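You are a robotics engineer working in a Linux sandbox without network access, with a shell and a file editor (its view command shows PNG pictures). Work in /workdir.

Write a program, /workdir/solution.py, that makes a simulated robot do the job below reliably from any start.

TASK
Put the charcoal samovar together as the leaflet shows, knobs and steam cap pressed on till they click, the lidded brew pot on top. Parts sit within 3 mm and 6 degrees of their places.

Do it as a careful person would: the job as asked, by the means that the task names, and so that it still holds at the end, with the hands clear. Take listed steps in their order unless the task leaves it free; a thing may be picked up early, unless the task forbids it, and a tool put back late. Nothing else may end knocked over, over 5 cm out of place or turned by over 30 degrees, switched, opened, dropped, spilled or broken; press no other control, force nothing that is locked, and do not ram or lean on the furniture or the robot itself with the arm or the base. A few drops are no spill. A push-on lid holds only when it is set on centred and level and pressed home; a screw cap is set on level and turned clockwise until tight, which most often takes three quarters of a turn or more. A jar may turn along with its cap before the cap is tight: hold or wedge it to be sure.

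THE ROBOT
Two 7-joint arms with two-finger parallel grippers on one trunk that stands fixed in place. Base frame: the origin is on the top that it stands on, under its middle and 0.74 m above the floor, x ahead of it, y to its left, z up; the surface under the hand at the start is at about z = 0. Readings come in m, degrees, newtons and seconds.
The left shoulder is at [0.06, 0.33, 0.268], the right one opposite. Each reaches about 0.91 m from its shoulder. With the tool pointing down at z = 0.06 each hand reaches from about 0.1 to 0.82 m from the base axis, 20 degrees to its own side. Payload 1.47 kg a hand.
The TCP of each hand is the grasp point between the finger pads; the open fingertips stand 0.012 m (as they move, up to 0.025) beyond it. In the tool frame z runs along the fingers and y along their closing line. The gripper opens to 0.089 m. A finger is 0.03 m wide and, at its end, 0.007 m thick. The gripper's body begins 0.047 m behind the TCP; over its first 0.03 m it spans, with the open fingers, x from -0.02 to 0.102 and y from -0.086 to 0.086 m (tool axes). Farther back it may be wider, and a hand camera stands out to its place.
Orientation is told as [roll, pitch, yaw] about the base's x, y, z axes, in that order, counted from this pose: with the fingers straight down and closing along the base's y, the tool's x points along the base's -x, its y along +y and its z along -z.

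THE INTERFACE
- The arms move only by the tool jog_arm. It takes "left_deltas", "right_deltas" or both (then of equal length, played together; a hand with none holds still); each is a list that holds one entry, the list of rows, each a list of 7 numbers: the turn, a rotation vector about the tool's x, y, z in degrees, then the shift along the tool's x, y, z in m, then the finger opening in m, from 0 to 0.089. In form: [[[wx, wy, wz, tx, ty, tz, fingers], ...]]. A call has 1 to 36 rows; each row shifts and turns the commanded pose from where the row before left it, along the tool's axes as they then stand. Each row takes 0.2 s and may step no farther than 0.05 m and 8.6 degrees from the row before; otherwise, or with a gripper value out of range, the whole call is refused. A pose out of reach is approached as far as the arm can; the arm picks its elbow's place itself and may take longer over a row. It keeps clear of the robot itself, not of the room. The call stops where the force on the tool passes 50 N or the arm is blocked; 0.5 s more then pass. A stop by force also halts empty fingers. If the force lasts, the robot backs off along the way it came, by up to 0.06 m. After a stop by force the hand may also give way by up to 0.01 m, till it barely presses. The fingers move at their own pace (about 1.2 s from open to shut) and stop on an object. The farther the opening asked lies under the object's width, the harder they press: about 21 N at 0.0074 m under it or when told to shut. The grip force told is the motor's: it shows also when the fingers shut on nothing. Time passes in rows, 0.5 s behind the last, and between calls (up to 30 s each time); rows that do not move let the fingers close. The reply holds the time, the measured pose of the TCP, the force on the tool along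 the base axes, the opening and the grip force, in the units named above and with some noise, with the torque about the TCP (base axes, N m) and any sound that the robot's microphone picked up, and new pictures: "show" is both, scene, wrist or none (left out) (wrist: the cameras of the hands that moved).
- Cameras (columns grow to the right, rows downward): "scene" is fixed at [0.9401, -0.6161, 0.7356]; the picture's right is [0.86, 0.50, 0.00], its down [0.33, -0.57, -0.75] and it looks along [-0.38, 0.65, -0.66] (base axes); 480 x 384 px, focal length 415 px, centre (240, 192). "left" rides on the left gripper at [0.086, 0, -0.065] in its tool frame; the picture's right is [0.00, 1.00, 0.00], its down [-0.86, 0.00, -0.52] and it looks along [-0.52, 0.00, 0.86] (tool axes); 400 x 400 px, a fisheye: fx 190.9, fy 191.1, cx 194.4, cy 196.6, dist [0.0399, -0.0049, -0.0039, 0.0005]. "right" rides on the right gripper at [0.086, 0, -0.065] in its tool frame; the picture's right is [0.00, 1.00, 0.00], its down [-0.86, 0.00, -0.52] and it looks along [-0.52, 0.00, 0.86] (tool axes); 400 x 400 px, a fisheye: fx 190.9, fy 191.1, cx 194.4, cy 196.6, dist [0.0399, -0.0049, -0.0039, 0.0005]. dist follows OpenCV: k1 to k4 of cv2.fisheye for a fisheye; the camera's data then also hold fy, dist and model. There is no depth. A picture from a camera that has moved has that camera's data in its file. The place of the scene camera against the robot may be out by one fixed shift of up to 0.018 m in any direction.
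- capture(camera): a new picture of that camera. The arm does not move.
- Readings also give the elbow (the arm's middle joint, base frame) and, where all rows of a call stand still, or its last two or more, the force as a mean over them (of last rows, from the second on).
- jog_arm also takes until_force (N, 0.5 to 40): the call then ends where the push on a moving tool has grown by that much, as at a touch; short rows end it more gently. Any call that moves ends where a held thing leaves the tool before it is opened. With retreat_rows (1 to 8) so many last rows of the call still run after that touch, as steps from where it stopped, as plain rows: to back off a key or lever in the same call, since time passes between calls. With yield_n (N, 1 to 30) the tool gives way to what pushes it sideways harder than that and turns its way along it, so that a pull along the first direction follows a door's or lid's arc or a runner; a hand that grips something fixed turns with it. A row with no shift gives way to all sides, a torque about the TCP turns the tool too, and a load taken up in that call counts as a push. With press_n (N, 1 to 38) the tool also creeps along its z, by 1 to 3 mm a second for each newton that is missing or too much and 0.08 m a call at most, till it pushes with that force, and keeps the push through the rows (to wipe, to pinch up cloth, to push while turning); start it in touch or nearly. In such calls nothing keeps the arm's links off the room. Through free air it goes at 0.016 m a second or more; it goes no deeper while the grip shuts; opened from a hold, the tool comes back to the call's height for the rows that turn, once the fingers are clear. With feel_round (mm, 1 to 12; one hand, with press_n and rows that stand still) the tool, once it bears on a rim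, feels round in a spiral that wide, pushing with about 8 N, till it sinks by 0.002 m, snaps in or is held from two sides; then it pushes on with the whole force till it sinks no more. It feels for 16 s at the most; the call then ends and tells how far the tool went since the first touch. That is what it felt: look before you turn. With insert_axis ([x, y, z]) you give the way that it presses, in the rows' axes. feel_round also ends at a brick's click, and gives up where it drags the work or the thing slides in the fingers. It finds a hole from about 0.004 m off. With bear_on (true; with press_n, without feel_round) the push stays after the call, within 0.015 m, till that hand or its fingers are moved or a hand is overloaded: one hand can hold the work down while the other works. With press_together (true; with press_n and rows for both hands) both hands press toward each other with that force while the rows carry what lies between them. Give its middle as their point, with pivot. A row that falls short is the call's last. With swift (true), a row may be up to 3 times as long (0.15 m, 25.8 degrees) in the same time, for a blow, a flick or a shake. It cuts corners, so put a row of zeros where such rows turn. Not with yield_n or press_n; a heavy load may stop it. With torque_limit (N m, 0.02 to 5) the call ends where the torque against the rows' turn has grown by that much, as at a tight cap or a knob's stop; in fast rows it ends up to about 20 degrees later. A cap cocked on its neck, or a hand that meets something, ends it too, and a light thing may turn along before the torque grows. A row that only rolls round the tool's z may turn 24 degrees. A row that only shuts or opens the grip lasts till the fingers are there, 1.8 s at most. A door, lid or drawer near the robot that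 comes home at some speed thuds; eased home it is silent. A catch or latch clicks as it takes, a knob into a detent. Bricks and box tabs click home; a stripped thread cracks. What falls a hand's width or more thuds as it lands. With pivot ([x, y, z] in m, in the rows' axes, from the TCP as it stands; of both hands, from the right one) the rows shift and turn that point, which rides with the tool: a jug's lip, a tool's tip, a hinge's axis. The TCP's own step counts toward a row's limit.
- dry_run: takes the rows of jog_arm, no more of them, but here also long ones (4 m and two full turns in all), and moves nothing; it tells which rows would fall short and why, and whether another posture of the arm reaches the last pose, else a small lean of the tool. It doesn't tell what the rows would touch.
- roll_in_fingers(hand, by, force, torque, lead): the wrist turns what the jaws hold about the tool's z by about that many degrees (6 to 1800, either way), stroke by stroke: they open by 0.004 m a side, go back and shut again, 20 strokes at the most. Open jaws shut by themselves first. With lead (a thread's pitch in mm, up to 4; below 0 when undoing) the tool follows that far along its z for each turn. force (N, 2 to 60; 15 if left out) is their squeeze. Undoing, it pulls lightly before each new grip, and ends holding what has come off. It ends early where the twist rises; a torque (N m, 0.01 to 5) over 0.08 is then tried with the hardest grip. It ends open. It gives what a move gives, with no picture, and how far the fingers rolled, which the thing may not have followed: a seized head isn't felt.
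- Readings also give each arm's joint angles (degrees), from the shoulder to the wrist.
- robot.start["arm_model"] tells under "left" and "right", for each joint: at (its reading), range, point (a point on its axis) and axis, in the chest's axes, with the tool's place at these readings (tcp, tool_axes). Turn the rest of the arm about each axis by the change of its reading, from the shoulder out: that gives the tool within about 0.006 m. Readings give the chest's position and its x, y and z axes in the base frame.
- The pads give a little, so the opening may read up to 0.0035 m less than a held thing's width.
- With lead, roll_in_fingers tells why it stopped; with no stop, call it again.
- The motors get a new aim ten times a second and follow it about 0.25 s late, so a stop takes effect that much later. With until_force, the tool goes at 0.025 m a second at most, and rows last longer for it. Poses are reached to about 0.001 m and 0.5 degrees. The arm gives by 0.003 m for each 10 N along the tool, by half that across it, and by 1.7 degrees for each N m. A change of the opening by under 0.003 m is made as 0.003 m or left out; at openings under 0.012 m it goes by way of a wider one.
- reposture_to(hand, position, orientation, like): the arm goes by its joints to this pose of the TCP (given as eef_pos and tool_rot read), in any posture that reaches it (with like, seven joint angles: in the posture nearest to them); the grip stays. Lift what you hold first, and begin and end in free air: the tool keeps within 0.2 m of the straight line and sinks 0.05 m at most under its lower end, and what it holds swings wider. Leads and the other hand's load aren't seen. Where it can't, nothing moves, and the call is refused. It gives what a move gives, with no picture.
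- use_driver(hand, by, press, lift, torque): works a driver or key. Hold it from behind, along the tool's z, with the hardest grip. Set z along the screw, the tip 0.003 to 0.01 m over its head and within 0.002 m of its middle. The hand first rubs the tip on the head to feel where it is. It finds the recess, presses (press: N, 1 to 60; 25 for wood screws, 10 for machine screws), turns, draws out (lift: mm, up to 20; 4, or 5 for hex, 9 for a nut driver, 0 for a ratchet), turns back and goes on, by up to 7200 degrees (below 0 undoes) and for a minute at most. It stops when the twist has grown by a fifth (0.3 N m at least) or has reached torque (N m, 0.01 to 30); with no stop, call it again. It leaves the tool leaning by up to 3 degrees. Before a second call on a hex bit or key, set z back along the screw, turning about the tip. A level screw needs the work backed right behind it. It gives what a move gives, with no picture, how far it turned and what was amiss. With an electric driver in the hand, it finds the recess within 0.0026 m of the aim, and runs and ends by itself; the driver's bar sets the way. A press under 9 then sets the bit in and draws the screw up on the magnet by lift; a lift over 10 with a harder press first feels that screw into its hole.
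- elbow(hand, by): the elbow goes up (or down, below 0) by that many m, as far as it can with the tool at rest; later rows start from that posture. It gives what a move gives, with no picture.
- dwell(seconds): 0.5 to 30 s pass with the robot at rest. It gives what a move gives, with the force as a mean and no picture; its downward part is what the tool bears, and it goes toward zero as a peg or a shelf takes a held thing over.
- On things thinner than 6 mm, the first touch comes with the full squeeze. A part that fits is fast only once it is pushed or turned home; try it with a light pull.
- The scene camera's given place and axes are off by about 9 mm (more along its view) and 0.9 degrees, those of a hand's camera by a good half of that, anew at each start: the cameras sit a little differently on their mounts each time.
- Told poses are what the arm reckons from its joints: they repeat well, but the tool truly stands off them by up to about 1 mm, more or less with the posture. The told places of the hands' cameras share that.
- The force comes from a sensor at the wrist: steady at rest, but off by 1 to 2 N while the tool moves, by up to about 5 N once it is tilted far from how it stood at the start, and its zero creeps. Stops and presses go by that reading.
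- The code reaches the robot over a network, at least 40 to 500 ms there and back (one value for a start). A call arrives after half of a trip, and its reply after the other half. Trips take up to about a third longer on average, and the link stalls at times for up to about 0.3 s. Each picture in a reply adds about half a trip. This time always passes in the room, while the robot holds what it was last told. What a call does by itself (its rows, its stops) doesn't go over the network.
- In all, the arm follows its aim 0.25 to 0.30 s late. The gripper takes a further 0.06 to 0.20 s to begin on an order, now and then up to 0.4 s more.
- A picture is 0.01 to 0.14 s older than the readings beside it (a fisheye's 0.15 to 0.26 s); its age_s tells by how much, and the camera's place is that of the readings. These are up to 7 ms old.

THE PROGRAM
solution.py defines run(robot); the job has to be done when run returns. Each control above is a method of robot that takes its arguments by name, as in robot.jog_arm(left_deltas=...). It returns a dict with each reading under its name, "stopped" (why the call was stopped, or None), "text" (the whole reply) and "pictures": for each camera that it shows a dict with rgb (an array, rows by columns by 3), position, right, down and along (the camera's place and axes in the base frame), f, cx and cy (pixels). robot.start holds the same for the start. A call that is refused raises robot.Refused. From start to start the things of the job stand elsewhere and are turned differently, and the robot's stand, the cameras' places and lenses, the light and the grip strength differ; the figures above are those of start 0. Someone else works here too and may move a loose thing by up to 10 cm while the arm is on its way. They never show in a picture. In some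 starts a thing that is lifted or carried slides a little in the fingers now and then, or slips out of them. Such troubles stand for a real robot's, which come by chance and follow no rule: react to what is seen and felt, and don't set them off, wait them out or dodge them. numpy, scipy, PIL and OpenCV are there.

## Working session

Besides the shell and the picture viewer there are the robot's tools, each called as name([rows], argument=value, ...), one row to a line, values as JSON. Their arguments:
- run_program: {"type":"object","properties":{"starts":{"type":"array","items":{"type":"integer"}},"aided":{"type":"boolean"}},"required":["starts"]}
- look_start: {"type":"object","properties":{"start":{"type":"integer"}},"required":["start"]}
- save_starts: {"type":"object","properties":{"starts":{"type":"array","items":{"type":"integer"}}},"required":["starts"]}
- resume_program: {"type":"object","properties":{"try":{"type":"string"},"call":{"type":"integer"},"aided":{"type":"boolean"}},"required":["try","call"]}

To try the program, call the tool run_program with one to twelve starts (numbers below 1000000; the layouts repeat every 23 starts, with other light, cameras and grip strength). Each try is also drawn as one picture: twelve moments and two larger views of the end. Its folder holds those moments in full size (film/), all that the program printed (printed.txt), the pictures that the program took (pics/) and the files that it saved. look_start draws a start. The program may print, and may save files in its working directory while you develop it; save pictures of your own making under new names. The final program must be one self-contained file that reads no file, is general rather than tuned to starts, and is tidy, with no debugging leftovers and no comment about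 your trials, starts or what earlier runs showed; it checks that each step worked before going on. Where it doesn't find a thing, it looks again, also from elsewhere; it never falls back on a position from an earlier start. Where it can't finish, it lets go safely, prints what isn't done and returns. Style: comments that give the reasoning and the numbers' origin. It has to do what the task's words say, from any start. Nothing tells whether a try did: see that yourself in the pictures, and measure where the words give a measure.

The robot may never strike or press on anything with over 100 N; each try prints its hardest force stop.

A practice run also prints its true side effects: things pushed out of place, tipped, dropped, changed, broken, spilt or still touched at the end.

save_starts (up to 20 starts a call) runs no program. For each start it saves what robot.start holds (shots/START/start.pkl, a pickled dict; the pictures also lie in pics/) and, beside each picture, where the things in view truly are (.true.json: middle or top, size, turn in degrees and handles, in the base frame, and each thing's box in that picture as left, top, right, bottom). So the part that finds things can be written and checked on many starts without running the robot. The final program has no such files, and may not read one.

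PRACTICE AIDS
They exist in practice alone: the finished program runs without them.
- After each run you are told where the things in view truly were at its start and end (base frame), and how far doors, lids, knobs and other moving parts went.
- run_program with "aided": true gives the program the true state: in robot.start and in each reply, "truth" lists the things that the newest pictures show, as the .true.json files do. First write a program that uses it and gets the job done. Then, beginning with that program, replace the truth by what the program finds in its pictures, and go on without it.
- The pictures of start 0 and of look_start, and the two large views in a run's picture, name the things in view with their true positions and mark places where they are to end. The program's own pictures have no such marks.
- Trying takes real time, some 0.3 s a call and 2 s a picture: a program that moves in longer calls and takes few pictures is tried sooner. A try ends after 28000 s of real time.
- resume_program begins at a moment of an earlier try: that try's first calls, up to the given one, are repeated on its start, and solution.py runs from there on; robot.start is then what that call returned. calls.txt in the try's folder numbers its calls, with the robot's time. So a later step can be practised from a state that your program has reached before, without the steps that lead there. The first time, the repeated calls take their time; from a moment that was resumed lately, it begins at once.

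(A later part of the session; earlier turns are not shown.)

```bash
cd /workdir; cat src/70_job.py
```

```text
# ---------------------------------------------------------------- the job

# The leaflet's steps in their order. Each part has its place on a base (mm, in the base's frame), is free of the
# others when entry mm above it, and finds its way in from about play mm off.
Step = namedtuple('Step', 'kind base place entry play')
STEPS = [Step(kind, base, Pose(np.array(at) * MM, turn(X * 90 * (kind is GRIP))), entry * MM, play * MM)
         for kind, base, at, entry, play in [
             (GRIP, SAMOVAR, (88, 0, 125.6), 13, 2),
             (GRIP, SAMOVAR, (-88, 0, 125.6), 13, 2),
             (KEY, SAMOVAR, (0, -88, 72.5), 18, 2.5),
             (FLUE, SAMOVAR, (0, 0, 66.4), 15, 3),
             (LID, SAMOVAR, (0, 0, 143), 43, 3),
             (CAP, LID, (0, 40, 13.5), 8, 1.5),
             (KNOB, LID, (40, 0, 14), 7.5, 1.5),
             (KNOB, LID, (-40, 0, 14), 7.5, 1.5),
             (CROWN, LID, (0, 0, 32), 11, 2.5),
             (POT, CROWN, (0, 0, 24), 10, 2.5),
             (POT_LID, POT, (0, 0, 45), 7, 2)]]
PRESSED = CAP, KNOB
SEARCH_ORDER = LID, FLUE, POT, CROWN, POT_LID, KEY, GRIP, KNOB, CAP  # large and plain ones first

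SEEN = 0.35  # a thing that is there has about 0.6 of its edges borne out, one that is not about 0.2
TOUCH = 3    # N, just over the noise of the force reading while the tool moves
BUMP = 7     # N, on ways that should be free
REGRASP = 1  # the cost of having to put a part down and take it anew


class Job:
    """Finds the things, and takes the steps one by one, each till it is seen or felt to have worked."""

    def __init__(self, robot):
        self.link, self.scene = Link(robot), Scene()
        self.arms = [Arm(self.link, name) for name in ('left', 'right')]
        self.done, self.shaken = {}, False  # the part of each step that is done; if there was trouble since their check
        self.surveys = self.detours = self.doubts = 0

    @property
    def open_steps(self):
        return [step for step in STEPS if step not in self.done]

    def seat_of(self, step):
        base = next(thing for thing in [self.scene.samovar] + self.scene.placed if thing.kind is step.base)
        return base.pose @ step.place

    # ------------------------------------------------------------ getting about

    def go(self, arm, goal, opening):
        (*out, up), (over, *down), joints = plan_route(self.scene, arm, goal, opening)
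        for pose in out:
            arm.creep(pose, 0.01, BUMP)
        if arm.off(up) > 1.5:
            arm.move(up, 0.015 if arm.load else 0.03)
        if not arm.load:
            arm.set_opening(opening)
        arm.swing_to(over, joints)
        for pose in down:
            arm.creep(pose, 0.01, BUMP)

    def park(self, arms):
        for arm in arms:
            if not arm.parked:
                self.go(arm, arm.berth, WIDE)

    def travel(self, arm, goal, opening=WIDE):
        """Only one arm is over the table at a time."""
        self.park([other for other in self.arms if other is not arm])
        self.go(arm, goal, opening)

    # ------------------------------------------------------------ looking

    def look_at(self, target, distance, count, elevations, subject=None, arms=None):
        """Pictures of the target from several sides, by an empty hand: best the one that is out, else the nearer."""
        arms = sorted((arm for arm in arms or self.arms if not arm.load),
                      key=lambda arm: np.linalg.norm(arm.chain.shoulder - target) + 0.1 * arm.parked)
        for arm in arms:
            poses = viewpoints(self.scene, arm, target, distance, count, elevations, subject)
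            if len(poses) >= (2 if arm is arms[-1] else count):
                with suppress(NoWay):
                    views = []
                    for pose in poses:
                        self.travel(arm, pose)
                        views.append(arm.look())
                    return views
        raise Trouble('no hand finds room to look from')

    def survey(self, arm):
        """Pictures of that arm's half of the table; each survey is taken from other places."""
        self.surveys += 1
        shift = 0.06 * heading(110 * self.surveys) * (self.surveys > 2)
        return self.look_at(np.array([0.52, arm.chain.side * 0.27, 0]) + shift, 0.325, 6, (63, 75), arms=[arm])

    def calibrate(self, arm):
        """Finds the samovar and corrects the mount of that hand's camera on it. Gives a survey by that hand."""
        for _ in range(3):
            arm.camera.mount = Pose()
            wide = self.survey(arm)
            body = find_standing(BODY, [Evidence(view, []) for view in wide], (0.3, -0.3), (0.8, 0.3), 0.02, [0])
            self.scene.samovar = self.scene.samovar or Thing(SAMOVAR, body.pose)
            self.scene.move_samovar(Pose(body.pose.p, self.scene.samovar.pose.R))
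            near = self.look_at(body.pose.p + 0.11 * Z, 0.2, 5, (50, 75), self.scene.samovar, [arm])
            samovar = find_samovar(SAMOVAR, near, [], body.pose.p, calibrate=True)
            samovar = fit(samovar, near + wide, [], level(0.003, 2), (4, 3, 2, 2, 1.5, 1.5), calibrate=True)
            in_each = all(support(samovar, [view], [])[0] > SEEN for view in near)
            if in_each and self.bears_out(samovar, near, []) > 0.45:
                self.scene.move_samovar(samovar.pose)
                return wide
        raise Trouble('the samovar is not found')

    def take_bearings(self):
        scene = self.scene
        views = [view for arm in self.arms for view in self.calibrate(arm)]
        scene.leaflet = find_leaflet([Evidence(view, scene.things()) for view in views], scene.things())
        self.find_the_rest(views)

    def find_the_rest(self, views):
        """The boards, and all parts that are not accounted for."""
        scene = self.scene
        known = scene.things(scene.fixtures, *scene.boards)
        evidence = [Evidence(view, known) for view in views]
        scene.boards = find_boards(evidence, known)
        scene.fixtures = find_fixtures(scene.boards, views, known + scene.boards)
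        missing = Counter(step.kind for step in STEPS) - Counter(part.kind for part in scene.placed + scene.loose)
        for kind in sorted(missing.elements(), key=SEARCH_ORDER.index):
            if part := find_part(kind, evidence, scene):
                scene.loose.append(part)
                for e in evidence:
                    e.explain(part)

    def review(self):
        """Finds the samovar anew, and all that lies on the table."""
        self.scene.loose = [part for part in self.scene.loose if part.aloft]
        views = [view for arm in self.arms for view in self.survey(arm)]
        self.refind_samovar()
        self.find_the_rest(views)

    @staticmethod
    def bears_out(samovar, views, others):
        """The support for the samovar's place and, by its fittings, for its turn; 1 if too little of it shows.
        The thin fittings blur more than the rest and get about 0.75 of its support."""
        parts = (samovar, others, 1), (Thing(FITTINGS, samovar.pose), others + [samovar], 0.75)
        shares = [(*support(thing, views, hiders), usual) for thing, hiders, usual in parts]
        return min([1] + [share / usual for share, length, usual in shares if length > 150])

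    def track_samovar(self, views, others):
        """Follows small shifts of the samovar, which slides at a light push. Tells if it is still there."""
        samovar = fit(self.scene.assembly, views, others, level(0.003, 2), (6, 4, 3, 2, 1.5))
        if self.bears_out(samovar, views, others) < SEEN:
            return False
        self.scene.move_samovar(samovar.pose)
        return True

    def refind_samovar(self):
        scene = self.scene
        for distance in (0.28, 0.34):
            views = self.look_at(scene.samovar.pose.p + Z * scene.top / 2, distance, 3, (58, 70), scene.samovar)
            others = scene.things(scene.samovar, *scene.placed)
            samovar = find_samovar(scene.whole, views, others, scene.samovar.pose.p)
            if self.bears_out(samovar, views, others) > SEEN:
                return scene.move_samovar(samovar.pose)
        raise Trouble('the samovar is not found again')

    def seek(self, kind, near, views, ruled_out):
        """A part of that kind that is not known yet: in these views, else on a new survey of the nearer half of the
        table, else of both. Till all is seen, a doubtful find does not count."""
        scene = self.scene
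        arms = sorted(self.arms, key=lambda arm: np.linalg.norm(arm.chain.shoulder - near))
        for arm, least in zip([None] + arms, (0.8, 0.75, 0.4)):
            views = views + self.survey(arm) if arm else views
            evidence = [Evidence(view, scene.things()) for view in views]
            if views and (part := find_part(kind, evidence, scene, ruled_out, least)):
                scene.loose.append(part)
                return part
        raise Trouble(f'the {kind.name} is not found')

    def locate(self, kind, near):
        """The loose part of that kind which is nearest to a place, as close pictures show it."""
        scene, ruled_out = self.scene, []
        known = [part for part in scene.loose if part.kind is kind]
        part = min(known, key=lambda p: np.linalg.norm(p.middle - near)) if known else self.seek(kind, near, [], [])
        while True:
            views = self.look_at(part.middle, 0.13 + kind.radius, 3, (58, 45, 72), part)
            found, value = examine(part, views, scene.things(part), scene.ground)
            # On its vent the cap hardly shows, brass on brass; there the pressing finger will tell.
            if value > SEEN or kind is CAP and np.linalg.norm(found.middle - kind.middle - near) < 0.003:
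                part.pose = found.pose
                return part
            scene.loose.remove(part)
            ruled_out.append(part.middle)
            if len(ruled_out) > 3:
                raise Surprise(f'the {kind.name} is not where it seemed to be')
            part = self.seek(kind, part.middle, views, ruled_out)

    def check_load(self, arm, view, lifted=True):
        held, share = find_load(arm.held, view, self.scene.things(), lifted)
        if share > 0.7 * SEEN:
            arm.load = Thing(held.kind, view.tool.inv @ held.pose)

    # ------------------------------------------------------------ taking and putting

    def take(self, part, plan):
        arm, grasp, others = plan.arm, plan.grasp, self.scene.things(part)
        tool = part.pose @ grasp.pose
        self.scene.mishaps.append(tool)  # till the part is in the fingers
        self.travel(arm, tool.shifted(-HOVER * tool.axis), plan.opening)
        view = arm.look()
        seen = fit(part, [view], others, level(0.0015, 2), (3, 2, 1.5))
        share, length = support(seen, [view], others)
        if length > 20 and share < 0.7 * SEEN:
            raise Trouble(f'the {part.kind.name} has moved')
        # One picture tells little of the distance, so only what lies across the line of sight is corrected.
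        sight = unit(part.middle - view.pose.p)
        part.pose = seen.pose.shifted(at_height((part.middle - seen.middle) @ sight * sight, 0))
        tool = part.pose @ grasp.pose
        arm.settle(tool.shifted(-HOVER * tool.axis), 1.5)
        try:
            arm.creep(tool, 0.005, 5)
            arm.settle(tool, 0.7)
            arm.set_opening(0)
            if abs(arm.width - grasp.width) > 0.0035:
                raise Trouble(f'the fingers did not close on the {part.kind.name} as they should')
        except Trouble:
            arm.let_go(plan.opening)
            raise
        # The pads have drawn the part to their middle; across them it is where it lay.
        load = grasp.pose.inv.shifted((tool.p - arm.pose.p) @ tool.R * (1, 0, 1))
        arm.load, arm.load_width, arm.taken_at = Thing(part.kind, load), arm.width, arm.pose
        self.scene.loose.remove(part)
        self.scene.mishaps.pop()
        self.check_load(arm, arm.look(), lifted=False)
        arm.move(arm.pose.shifted(Z * LIFT), 0.008)

    def release(self, arm, opening):
        part = arm.held
        self.scene.loose.append(part)
        arm.let_go(opening)
        return part

    @staticmethod
    def aim(arm, destination, now=None):
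        """The tool's pose and the opening for putting the load there, as it now sits in the fingers."""
        placing = destination.best(arm, arm.grasp, now=now)
        if not placing:
            raise Trouble(f'the {arm.load.kind.name} cannot be put down the way it is held')
        return placing.pose @ arm.grasp.pose, placing.opening

    def put_aside(self, arm, destination):
        tool, _ = self.aim(arm, destination)
        self.travel(arm, tool.shifted(Z * (destination.rise + 0.01)))
        self.check_load(arm, arm.look())
        tool, opening = self.aim(arm, destination, arm.pose)
        arm.settle(tool.shifted(Z * destination.rise), 1.5)
        arm.move(tool.shifted(-Z * 0.008), 0.002, TOUCH)
        self.release(arm, opening)

    def shove(self, part):
        arm, tool, stroke = plan_shove(self.scene, self.arms, part)
        self.travel(arm, tool.shifted(-HOVER * tool.axis), 0)
        arm.creep(tool, 0.005, 5)
        arm.settle(tool, 0.7)
        arm.move(tool.shifted(stroke), 0.004, BUMP)
        part.pose = part.pose.shifted(unit(stroke) * max(span(arm.pose.p, tool.p) - 0.012, 0))
        arm.let_go(0)

    def line_up(self, arm, step):
        """Brings the load close over its seat, guided by pictures that show both. Gives the aim."""
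        scene, tool = self.scene, None

        def aim(now):
            destination = onto(scene, arm.load, self.seat_of(step))
            return *self.aim(arm, destination, now), destination.rise

        for _ in range(4):
            tool, _, rise = aim(tool)
            self.travel(arm, tool.shifted(Z * rise))
            view = arm.look()
            self.check_load(arm, view)
            if not self.track_samovar([view], [arm.held]):
                self.refind_samovar()
                continue
            tool = aim(tool)[0]
            arm.creep(tool.shifted(Z * rise), 0.01, BUMP)
            arm.creep(tool.shifted(Z * (step.entry + 0.006)), 0.004, TOUCH + 1)
            view = arm.look()
            self.check_load(arm, view)
            if self.track_samovar([view], [arm.held]):
                return aim(tool)[:2]
        raise Trouble(f'the {step.kind.name} could not be lined up')

    def feel_in(self, arm, tool, step):
        """Lowers the load till it is home, with the tool at that pose. Where it lands on a rim, it hops round
        the aim: feeling sideways would drag the samovar along. 8 N is the most that does not slide a part, and bends
        the arm by up to 5 mm. A part that has clicked is not lifted again, as it would take the lid along."""
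        hops = [ring * step.play * heading(yaw + 30 * ring) for ring in (1, 2) for yaw in range(0, 360, 60)]
        for hop in [0 * X] + hops:
            over = tool.shifted(hop + Z * (step.entry + 0.004))
            if hop.any():
                arm.move(Pose(at_height(arm.pose.p, over.p[2]), over.R), 0.005)
            arm.settle(over, 0.4)
            for force in (TOUCH, 8, 8):
                arm.move(tool.shifted(hop - Z * 0.008), 0.002, force)
                gap = arm.pose.p[2] - tool.p[2]
                if gap < -0.006:
                    raise Trouble(f'the {step.kind.name} met no seat')
                if gap < 0.0025:
                    return
                if gap > step.entry - 0.003 and not self.link.clicked:
                    break
            if self.link.clicked:
                return
        raise Trouble(f'the {step.kind.name} does not go in')

    def sits(self, part, step):
        """The task allows 3 mm and 6 degrees, and the lid only 4.3 degrees, which shift its pins by 3 mm; the rest is
        for the error of the measurement. A part that is still to be pressed home only has to be on its pin."""
        shift, tilt = difference(part, self.seat_of(step))
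        if step.kind in PRESSED:
            return shift < (0.005 if tilt < 20 else 0.003)
        return shift < 0.0025 and tilt < (3.3 if step.kind is LID else 4.5)

    def confirm(self, part, step):
        scene, kind = self.scene, step.kind
        views = self.look_at(part.middle, 0.13 + kind.radius, 2 + (kind is LID), (45, 58, 35), part)
        if not self.track_samovar(views, [part]):
            self.refind_samovar()
        others = scene.things(part)
        found = fit(Thing(kind, self.seat_of(step)), views, others, loose(0.002, 3), (5, 4, 3, 2, 1.5))
        if kind is LID:
            found = fit(with_pins_found(found, views, others), views, others, loose(0.001, 2), (2, 1.5))
        if support(found, views, others)[0] < SEEN or not self.sits(found, step):
            raise Trouble(f'the {kind.name} does not sit right')
        part.pose = found.pose

    def press(self, part, step):
        """A part slides in the fingers long before it clicks, so it is pressed with the shut fingertips. Such a fit
        may take about 35 N; the robot stops by itself at 50."""
        part.pose = self.seat_of(step)
        arm, tool = plan_press(self.scene, self.arms, part)
        self.travel(arm, tool.shifted(Z * 0.015), 0)
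        arm.settle(tool.shifted(Z * 0.015), 0.7)
        felt = arm.move(tool.shifted(-Z * 0.005), 0.002, TOUCH) and arm.pose.p[2] > tool.p[2] - 0.003
        if felt and not self.link.clicked:
            arm.press_down(42)
        arm.move(tool.shifted(Z * 0.02), 0.005)
        if not (felt or self.link.clicked):
            self.scene.loose.remove(part)
            raise Trouble(f'the {part.kind.name} is not felt on its seat')

    # ------------------------------------------------------------ one step

    def best_move(self, part, seat, detours=True):
        """The cost of the best move that takes the part to its seat or to where it is better to take, its plan, and
        that resting place. A detour that does not right the part is judged together with the move after it, and grows
        dearer with each one made, lest the part be carried round for ever."""
        scene, best = self.scene, (np.inf, None, None)
        ready = part.kind in (GRIP, KEY) or not part.tipped
        if plan := ready and plan_move(scene, self.arms, part, onto(scene, part, seat)):
            best = plan.cost, plan, None
        for rest, rights_it in resting_places(scene, self.arms, part, seat.p) if best[0] > 2 * REGRASP else ():
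            if plan := (rights_it or detours) and plan_move(scene, self.arms, part, rest, best[0] - REGRASP):
                cost = plan.cost + REGRASP
                if not rights_it:
                    lying, part.pose = part.pose, plan.placing.pose
                    cost += min(self.best_move(part, seat, False)[0], 20) + self.detours
                    part.pose = lying
                best = min(best, (cost, plan, rest), key=lambda move: move[0])
        return best

    def choose(self, part, step):
        """What to move, how, and where to unless it is the seat: the part, or else a neighbour that is in the way."""
        scene, seat = self.scene, self.seat_of(step)
        _, plan, rest = self.best_move(part, seat)
        if plan:
            return part, plan, rest
        for other in [other for other in scene.loose if other is not part and span(other.middle, part.middle) < 0.13]:
            scene.loose.remove(other)
            in_the_way = self.best_move(part, seat)[1]
            scene.loose.append(other)
            if in_the_way:
                other = self.locate(other.kind, other.middle)
                for rest, _ in resting_places(scene, self.arms, other, seat.p):
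                    if plan := plan_move(scene, self.arms, other, rest):
                        return other, plan, rest
        return part, None, None

    def book(self, part, step):
        """A seated part is level at its seat's height. Sight errs as much as the hand, so the part counts as halfway
        between where it was seen and where it belongs; that also keeps errors from adding up in the stack."""
        seat = self.seat_of(step)
        yaw = (bearing(seat.R.T @ part.pose.R[:, 0]) + 90) % 180 - 90 if step.kind.period else 0
        part.pose = Pose(at_height((part.middle + seat.p) / 2, seat.p[2]), turn(Z * yaw / 2) @ seat.R)
        self.scene.loose.remove(part)
        self.done[step] = part
        self.scene.set_placed(list(self.done.values()))

    def check_over(self):
        """A fall or a bump may unseat what nothing holds down: the grips, the key and the top of the stack.
        Each of these steps is open again till its part is seen to sit."""
        done = [step for step in STEPS if step in self.done]
        for step in done:
            if step.kind in (GRIP, KEY) or step is done[-1] and step.kind not in PRESSED:
                part = self.done.pop(step)
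                self.scene.set_placed(list(self.done.values()))
                self.scene.loose.append(part)
                self.confirm(part, step)
                self.book(part, step)
        self.shaken = False

    def advance(self, step):
        """Moves one part: to its place if that can be done, else so that it can be done next."""
        part = self.locate(step.kind, self.seat_of(step).p)
        if self.shaken and not part.aloft:
            self.check_over()
        if not self.sits(part, step):
            part, plan, destination = self.choose(part, step)
            if not plan:
                return self.shove(part)
            self.take(part, plan)
            if destination:
                self.detours += 1
                return self.put_aside(plan.arm, destination)
            tool, opening = self.line_up(plan.arm, step)
            self.feel_in(plan.arm, tool, step)
            part = self.release(plan.arm, opening)
            if step.kind not in PRESSED:
                self.confirm(part, step)
        if step.kind in PRESSED and not self.link.clicked:
            self.press(part, step)
            if not self.link.clicked:
                print(f'The {step.kind.name} was pressed hard, but no click was heard.')
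        self.book(part, step)
        self.link.clicked, self.detours, self.doubts = False, 0, 0

    def free_hands(self):
        """A part that was lost is first looked for under the hand: in its seat, on the samovar or on the table.
        One that is still held is put down on a board, or failing that where it was taken."""
        scene = self.scene
        for arm in self.arms:
            if arm.load and not arm.gripping:
                part, seat, arm.load = arm.held, self.seat_of(self.open_steps[0]), None
                over_body = span(part.cloud, scene.samovar.pose.p).min() < 0.052
                fall = max((part.cloud[:, 2] - (scene.top if over_body else scene.ground(part.cloud))).min(), 0)
                part.pose = seat if span(part.middle, seat.p) < 0.015 else part.pose.shifted(-Z * fall)
                scene.loose.append(part)
            if arm.load:
                places = resting_places(scene, [arm], arm.held, scene.samovar.pose.p)
                if destination := next((place for place, _ in places if place.best(arm, arm.grasp)), None):
                    with suppress(NoWay):
                        self.put_aside(arm, destination)
            if arm.load:
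                if arm.off(lifted := arm.taken_at.shifted(Z * LIFT)) > 5:
                    self.travel(arm, lifted)
                arm.move(arm.taken_at, 0.002, TOUCH)
                self.release(arm, min(arm.load_width + 0.01, WIDE))

    def work(self):
        """Goes on with the first open step till none is left and all is seen to sit. After a surprise, and after every
        third other trouble, the whole table is looked over."""
        tries = Counter()
        while tries[step := next(iter(self.open_steps), None)] < 30:
            tries[step] += 1
            try:
                self.free_hands()
                if self.doubts >= 3:
                    self.doubts = 0
                    self.review()
                if not step:
                    return self.check_over()
                self.advance(step)
            except Trouble as trouble:
                print(f'Trying again: {trouble}.')
                self.doubts += 3 if isinstance(trouble, Surprise) else 1
                self.shaken, self.detours = True, 0
        raise Trouble('too many tries')


def run(robot):
    job = Job(robot)
    try:
        job.take_bearings()
        job.work()
    except Trouble as trouble:
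        print(f'Giving up: {trouble}. Not in place:', ', '.join(step.kind.name for step in job.open_steps) or 'nothing')
    try:
        job.free_hands()
        job.park(job.arms)
    except Trouble as trouble:
        print(f'The hands are not clear: {trouble}.')
```

```bash
cd /workdir; cat src/55_scene.py; cat src/50_arm.py
```

```text
# ---------------------------------------------------------------- what is known of the table

class Scene:
    """The things as they are believed to lie. Parts are loose, placed on the samovar, or in a hand and in no list."""

    def __init__(self):
        self.samovar = self.leaflet = self.fixtures = None
        self.boards, self.loose, self.placed = [], [], []
        self.whole = SAMOVAR
        self.mishaps = []  # the tool poses of grasps that failed

    def things(self, *but):
        known = [self.samovar, self.leaflet, self.fixtures, *self.boards, *self.loose, *self.placed]
        return [thing for thing in known if thing and thing not in but]

    @property
    def assembly(self):
        """The samovar and what is on it, as one thing."""
        return Thing(self.whole, self.samovar.pose)

    @property
    def top(self):
        return self.whole.high[2]

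    def set_placed(self, parts):
        self.placed = parts
        pieces = [piece.moved(self.samovar.pose.inv @ part.pose) for part in parts for piece in part.kind.shape.pieces]
        self.whole = Kind(SAMOVAR.name, SAMOVAR.shape.pieces + pieces, 2, period=360)

    def move_samovar(self, pose):
        for part in self.placed:
            part.pose = pose @ self.samovar.pose.inv @ part.pose
        self.samovar.pose = pose

    def ground(self, points):
        """The height of the table or board under points."""
        height = np.zeros(points.shape[:-1])
        for board in self.boards:
            local = abs(board.pose.inv(points))
            height[(local[..., 0] < BOARD_HALF[0] * MM) & (local[..., 1] < BOARD_HALF[1] * MM)] = BOARD_TOP * MM
        return height

    def floor(self, points):
        """How low a hand may go. Before the things are found, it stays over the samovar's 0.15 m and, near the
        robot, over the leaflet's 0.265 m. Later it keeps over the tea glasses that stand beyond the left board."""
        if not self.boards:
            return np.where(points[..., 0] < FIELD[0, 0] + 0.02, 0.275, 0.155)
        beyond = points[..., 1] > max(board.pose.p[1] for board in self.boards) + 0.26
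        return np.where(beyond, 0.11, self.ground(points))

    def space(self, *but):
        return Space(self.things(*but), self.floor)


AROUND = [heading(azimuth) for azimuth in range(0, 360, 15)]
Way = namedtuple('Way', 'poses joints')  # joints: the angles at the last pose


class Space:
    """The room that some things and the floor leave for a hand and its arm."""

    EASY = 0.008  # more room than this round the hand is no gain

    def __init__(self, things, floor):
        self.floor, self.strains = floor, {}
        self.points = np.asfortranarray(np.vstack([np.zeros((0, 3))] + [thing.cloud for thing in things]))
        # The leaflet is found to within a centimetre or so, and a touch high up could tip it. A touch of its foot,
        # against which a part may lie, does no harm: it counts as a gap of 1.5 mm, which is dear but allowed.
        leaflet = np.concatenate([[]] + [np.full(len(thing.cloud), thing.kind is LEAFLET) for thing in things])
        self.slack = leaflet * np.where(self.points[:, 2] > 0.025, np.minimum(self.points[:, 2] / 12, 0.015), -0.0015)
        # What the arm's links could meet: a sample of all that is tall, and all of the leaflet's top edge.
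        self.tall = np.union1d(np.flatnonzero(self.points[:, 2] > 0.08)[::5], np.flatnonzero(self.points[:, 2] > 0.26))

    def height(self, tool, hand, behind=1):
        """Of the hand's lowest corner over the floor; only corners behind that tool z count."""
        corners = tool(hand.corners[hand.corners[:, 2] < behind])
        return (corners[:, 2] - self.floor(corners)).min()

    def room(self, tool, hand, shifts=((0, 0, 0),), most=EASY):
        """The narrowest gap between the things and the hand at that pose, shifted in these ways."""
        shifts = np.array(shifts) @ tool.R
        local = tool.R.T @ (self.points.T - tool.p[:, None])

        def within(points, slack, low, high):
            outside = np.maximum(low[:, None] - points, points - high[:, None])
            return np.flatnonzero(np.maximum(np.maximum(*outside[:2]), outside[2]) < most + slack)

        near = within(local, self.slack, hand.low + shifts.min(0), hand.high + shifts.max(0))
        local, slack = local[:, near], self.slack[near]
        for shift in shifts:
            if most > 0:
                near = within(local, slack, hand.low + shift, hand.high + shift)
                most = (hand.distance(local[:, near].T - shift) - slack[near]).min(initial=most)
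        return most

    def link_room(self, chain, joints):
        """The narrowest gaps between the things and the arm's links, which are 55 mm in radius, and between them and
        the shoulder. That is a drum which reaches 14 cm inward, and swings against the leaflet's top corner as the arm
        turns outward. The first 15 cm of the upper arm bulge inward too; they come down that far only with the second
        joint beyond 52 degrees. These sizes were measured on the arm, with the leaflet's edge as the gauge."""
        tall, slack = self.points[self.tall], self.slack[self.tall]
        _, points, axes = chain.forward(joints)

        def gap(a, b, radius):
            off = tall - a
            off -= np.clip(off @ (b - a) / ((b - a) @ (b - a)), 0, 1)[:, None] * (b - a)
            return (np.linalg.norm(off, axis=1) - slack - radius).min(initial=1)

        inward = -np.sign(axes[1, 1]) * chain.side * axes[1]
        root, along = points[0] + 0.035 * inward, (tall - points[0]) @ inward
        bulge = max(gap(root, root + 0.15 * unit(points[2] - points[0]), 0.075), (52 - joints[1]) * 0.003)
        drum = np.maximum(np.linalg.norm(tall - points[0] - along[:, None] * inward, axis=1) - 0.056, along - 0.14)
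        return min(bulge, *(gap(a, b, 0.055) for a, b in pairwise(points[[0, 2, 3, 4, 6]]))), drum.min(initial=1)

    def strain(self, arm, tool):
        """0 for an easy posture, growing towards the limits, inf beyond them. The limits keep off the stretched
        elbow, the straight wrist (where the arm flips), the ends of the joints' ranges, the things and the parked
        hand. A hand that leans sideways needs some of the last joint's range to rise. The shoulder can do no more
        than nudge the leaflet, so that is dear but no limit. Like poses share one answer."""
        key = arm.name, *np.round(tool.p / 0.01), *np.round(tool.R.ravel() / 0.03)
        if key not in self.strains:
            self.strains[key] = np.inf
            if (q := arm.chain.solve(tool)) is not None:
                links, shoulder = self.link_room(arm.chain, q)
                margins = np.array([q[3] - 30, 172 - q[3], q[5] - 14, 150 - q[5], 110 - abs(q[4]), links / MM,
                                    168 - abs(q[6]) - abs(q[4]) / 2, 220 + arm.chain.side * tool.p[1] / MM])
                if margins.min() >= 0:
                    nudge = 1.5 * max(1 - shoulder / 0.012, 0) ** 2
                    self.strains[key] = (np.maximum(1 - margins / 25, 0) ** 2).sum() + nudge
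        return self.strains[key]

    def access(self, tool, width, rise, clearances):
        """The cost of the narrow places for a hand that carries a part straight up or down by rise, and that
        comes or goes along its fingers, opened by one of the clearances; and the best opening.
        The camera and the gripper's body, less well measured than the fingers, keep 6 mm off the floor."""
        best = np.inf, None
        if self.height(tool, hand_at(width), behind=-0.04) < 0.006:
            return best
        carrying = self.room(tool, hand_at(width), np.arange(0, rise + MM, 0.0125)[:, None] * Z)
        for k, clearance in enumerate(clearances):
            opening = min(width + clearance, WIDE)
            room = self.room(tool, hand_at(opening), np.linspace(0, -HOVER, 4)[:, None] * tool.axis, carrying)
            # Under 3 mm, the errors of sight and a slight slide in the fingers begin to add up to a touch.
            cost = (1 - room / self.EASY) ** 2 + 2 * max(1 - room / 0.003, 0) + 0.3 * k
            if room > 0.001 and cost < best[0]:
                best = cost, opening
            if room == carrying:
                break
        return best

    def way_up(self, arm, pose, hand, height):
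        """How the hand can rise from that pose to that height, or None. Where the arm can't reach so high, the hand
        is drawn back as it rises. From under the samovar's belly and fittings it may have to step out first."""
        low, needed = arm.chain.solve(pose), self.room(pose, hand, most=0.002) - MM
        inward, back = unit(at_height(arm.chain.shoulder - pose.p, 0)), -at_height(pose.axis, 0)
        rise = Z * max(height - pose.p[2], 0)
        retreats = [0 * Z, 0.03 * inward, 0.06 * back, 0.06 * inward, 0.12 * back, 0.1 * inward]
        ways = [[rise + retreat] for retreat in retreats + [0.06 * way for way in AROUND[::3]]]
        if pose.p[2] < 0.12:
            ways += [[length * way, length * way + rise] for length in (0.025, 0.05, 0.1, 0.15) for way in AROUND[::2]]

        def free(start, end):
            shifts = np.linspace(start, end, int(np.linalg.norm(end - start) / 0.008) + 2)[1:]
            return self.room(pose, hand, shifts, 0.002) >= needed

        for shifts in ways:
            poses = [pose.shifted(shift) for shift in shifts]
            q = arm.chain.solve(poses[-1])
            if (q is not None and q[3] > 22 and q[5] > 8 and abs(q[6]) < 172
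                    and (low is None or abs(q[6] - low[6]) < 90)
                    and all(self.height(out, hand) > 0.003 and self.strain(arm, out) < np.inf for out in poses[:-1])
                    and all(free(*leg) for leg in pairwise([0 * Z] + shifts))):
                return Way(poses, q)
        return None
# ---------------------------------------------------------------- the arms

DOWN = np.diag([-1.0, 1.0, -1.0])  # the tool's axes at roll = pitch = yaw = 0


class Trouble(Exception):
    """A step did not go as it should."""


class Surprise(Trouble):
    """The things do not lie as they are believed to."""


class NoWay(Trouble):
    """An arm cannot get to a pose without passing too close to something."""


class Chain:
    """Kinematics of one arm, from the joint axes that the robot tells."""

    def __init__(self, model, chest):
        self.at = np.array(model['at'])
        self.points = chest(model['point'])
        self.axes = unit(np.array(model['axis'])) @ chest.R.T
        u, _, vt = np.linalg.svd(np.array(model['tool_axes']).T)
        self.tool = chest @ Pose(model['tcp'], u @ vt)
        self.shoulder = self.points[0]
        self.side = np.sign(self.shoulder[1])

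    def forward(self, joints):
        """The tool's pose, and a point and the direction of each joint axis."""
        R, p, points, axes = np.eye(3), np.zeros(3), [], []
        for point, axis, change in zip(self.points, self.axes, joints - self.at):
            points.append(R @ point + p)
            axes.append(R @ axis)
            R = R @ turn(axis * change)
            p = points[-1] - R @ point
        return Pose(p, R) @ self.tool, np.array(points), np.array(axes)

    def solve(self, pose):
        """Joint angles for the pose with the elbow straight up (third joint at 0), or None."""
        wrist = pose.p - 0.247 * pose.axis - self.shoulder
        if np.linalg.norm(wrist) > 0.72:  # the links from the shoulder to the wrist, laid end to end
            return None
        yaw = bearing((swing(pose.axis, -Z) @ pose.R @ DOWN)[:, 0])
        joints = np.array([-self.side * bearing(wrist), 20, 0, 100, 0, 60,
                           self.side * ((yaw - bearing(wrist)) % 360 - 180)])
        used = [0, 1, 3, 4, 5, 6]
        for _ in range(12):
            tool, points, axes = self.forward(joints)
            error = np.concatenate([pose.p - tool.p, 0.3 * cv2.Rodrigues(pose.R @ tool.R.T)[0].ravel()])
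            if np.linalg.norm(error) < 0.0005:
                joints[6] = (joints[6] + 180) % 360 - 180
                return joints
            slope = np.hstack([np.cross(axes, tool.p - points), 0.3 * axes])[used]
            step = np.degrees(np.linalg.solve(slope @ slope.T + 2e-5 * np.eye(6), slope @ error))
            joints[used] += step * min(1, 25 / np.abs(step).max())
        return None


class Link:
    """The robot, its newest readings, and whether it has heard a click."""

    def __init__(self, robot):
        self.robot, self.reading, self.clicked = robot, robot.start, False

    def call(self, tool, **arguments):
        """Tells why the call was stopped, or None."""
        try:
            self.reading = getattr(self.robot, tool)(**arguments)
        except self.robot.Refused as refusal:
            raise Trouble(f'{tool} was refused: {refusal}') from refusal
        self.clicked |= any(sound in str(self.reading.get('heard')) for sound in ('snap', 'click'))
        return self.reading['stopped']


class Arm:
    """One hand, its camera and the moves that it can make. load is the held part, in the tool frame."""

    def __init__(self, link, name):
        self.link, self.name, self.camera = link, name, Camera()
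        start = link.reading
        self.chain = Chain(start['arm_model'][name], Pose(start['chest position'], np.array(start['chest axes']).T))
        self.opening, self.load, self.load_width, self.taken_at = WIDE, None, 0, None
        # The hand waits leaning outward: out of the way, yet with the arm straight ahead, its shoulder off the leaflet.
        self.berth = Pose([0.32, self.chain.side * 0.48, 0.37], turn(X * 35 * self.chain.side) @ turn(Z * 180) @ DOWN)

    def read(self, key):
        return np.array(self.link.reading[f'{self.name}_{key}'])

    @property
    def pose(self):
        R = Rotation.from_euler('xyz', self.read('tool_rot'), degrees=True).as_matrix()
        return Pose(self.read('eef_pos'), R @ DOWN)

    @property
    def width(self):
        return float(self.read('grip_width'))

    @property
    def gripping(self):
        """The pads give by up to 3.5 mm; fingers that have closed farther have lost the part."""
        return self.width > self.load_width - 0.0035

    @property
    def parked(self):
        return np.linalg.norm(self.pose.p - self.berth.p) < 0.02

    @property
    def held(self):
        """The load in the base frame."""
        return Thing(self.load.kind, self.pose @ self.load.pose)

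    @property
    def grasp(self):
        return Grasp(self.load.pose.inv, round(self.load_width, 4), 0)

    def look(self):
        picture = self.link.robot.capture(camera=self.name)['pictures'][self.name]
        return View(picture, self.camera, self.pose, self.width)

    def jog(self, steps, **options):
        """Play rows of turn and shift with the present opening; tells why they were stopped, or None."""
        rows = [[*map(float, step), float(self.opening)] for step in steps]
        return self.link.call('jog_arm', **{f'{self.name}_deltas': [rows]}, **options)

    def set_opening(self, opening):
        """A row that only moves the fingers lasts till they are there."""
        if opening != self.opening:
            self.opening = opening
            self.jog([np.zeros(6)])

    def check(self, stopped, goal):
        """A move must end at its goal with the load in the hand; one that is out of reach ends without a word."""
        if self.load and not self.gripping:
            raise Trouble(f'the {self.load.kind.name} slipped out of the fingers')
        if stopped:
            raise Surprise(f'the {self.name} arm was stopped: {stopped}')
        if goal and np.linalg.norm(self.pose.p - goal.p) > 0.005:
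            raise Trouble(f'the {self.name} arm fell short')

    def move(self, goal, step=0.03, touch=None):
        """Go straight to the goal, a step (m) a row. With touch, stop at that force (N), and tell if it came."""
        start = self.pose
        twist, shift = turn_of(start.R.T @ goal.R), goal.p - start.p
        n = int(max(np.linalg.norm(shift) / step, np.linalg.norm(twist) / 5)) + 1
        steps = [np.r_[twist / n, shift / n @ start.R @ turn(twist * k / n)] for k in range(n)] + [np.zeros(6)]
        for first in range(0, n, 35):
            stopped = self.jog(steps[first:first + 35 + (first + 35 >= n)], **{'until_force': touch} if touch else {})
            touched = bool(touch and stopped and 'as was asked' in stopped)
            self.check(not touched and stopped, not touched and first + 35 >= n and goal)
            if touched:
                return True
        return False

    def off(self, goal):
        """How far the tool is from the goal, in mm or degrees, whichever is more."""
        return max(np.linalg.norm(self.pose.p - goal.p) / MM, np.linalg.norm(turn_of(self.pose.R.T @ goal.R)))

    def creep(self, goal, step, force):
        """Go a way that should be free, and back off if it is not."""
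        start = self.pose
        if self.off(goal) > 1.5 and self.move(goal, step, force):
            self.move(self.pose.shifted(0.01 * unit(start.p - goal.p)))
            raise Surprise(f'the {self.name} hand met something on its way')

    def settle(self, goal, within):
        """A move ends up to 1.7 mm off; a second and third bring the tool within half a millimetre."""
        for _ in range(3):
            if self.off(goal) > within:
                self.move(goal, 0.01)

    def press_down(self, force):
        """From a touch, push straight down till something clicks or that force is reached, and ease off again.
        The arm gives by 0.3 to 0.6 mm a newton, and outward as well as up, which would tip the samovar: so it is
        led inward as it goes, and each step makes up for the drift and the sideways force of the last."""
        spot, zero = self.pose.p, self.read('ft_force')
        inward, gone, rest = unit(at_height(self.chain.shoulder - spot, 0)), np.zeros(3), [np.zeros(6)]
        for _ in range(20):
            push = self.read('ft_force') - zero
            if self.link.clicked or push[2] > force or spot[2] - self.pose.p[2] > 0.008:
                break
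            step = np.clip((force - push[2]) * 0.3 * MM, 1.5 * MM, 4 * MM) * (0.3 * inward - Z)
            step += at_height(0.7 * (spot - self.pose.p) + 0.12 * MM * push, 0)
            gone += step
            if self.jog([np.r_[0, 0, 0, step @ self.pose.R]] + rest):
                return  # a stop has eased off already
        self.jog([np.r_[0, 0, 0, -gone @ self.pose.R / 4]] * 4 + rest)

    def let_go(self, opening):
        """Open, and draw back along the fingers."""
        self.load = None
        self.set_opening(opening)
        self.move(self.pose.shifted(-HOVER * self.pose.axis), 0.008)

    def swing_to(self, goal, joints, splits=2):
        """Go by the joints. Unlike a jog, which lets the elbow wander sideways, this keeps it up.
        A swing that is refused for its wide arc is made in halves."""
        orientation = Rotation.from_matrix(goal.R @ DOWN).as_euler('xyz', degrees=True)
        try:
            stopped = self.link.call('reposture_to', hand=self.name, position=goal.p.tolist(),
                                     orientation=orientation.tolist(), like=joints.tolist())
        except Trouble:
            if not splits:
                raise
            halfway = (self.read('joint angles') + joints) / 2
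            self.swing_to(self.chain.forward(halfway)[0], halfway, splits - 1)
            return self.swing_to(goal, joints, splits - 1)
        self.check(stopped, goal)
```

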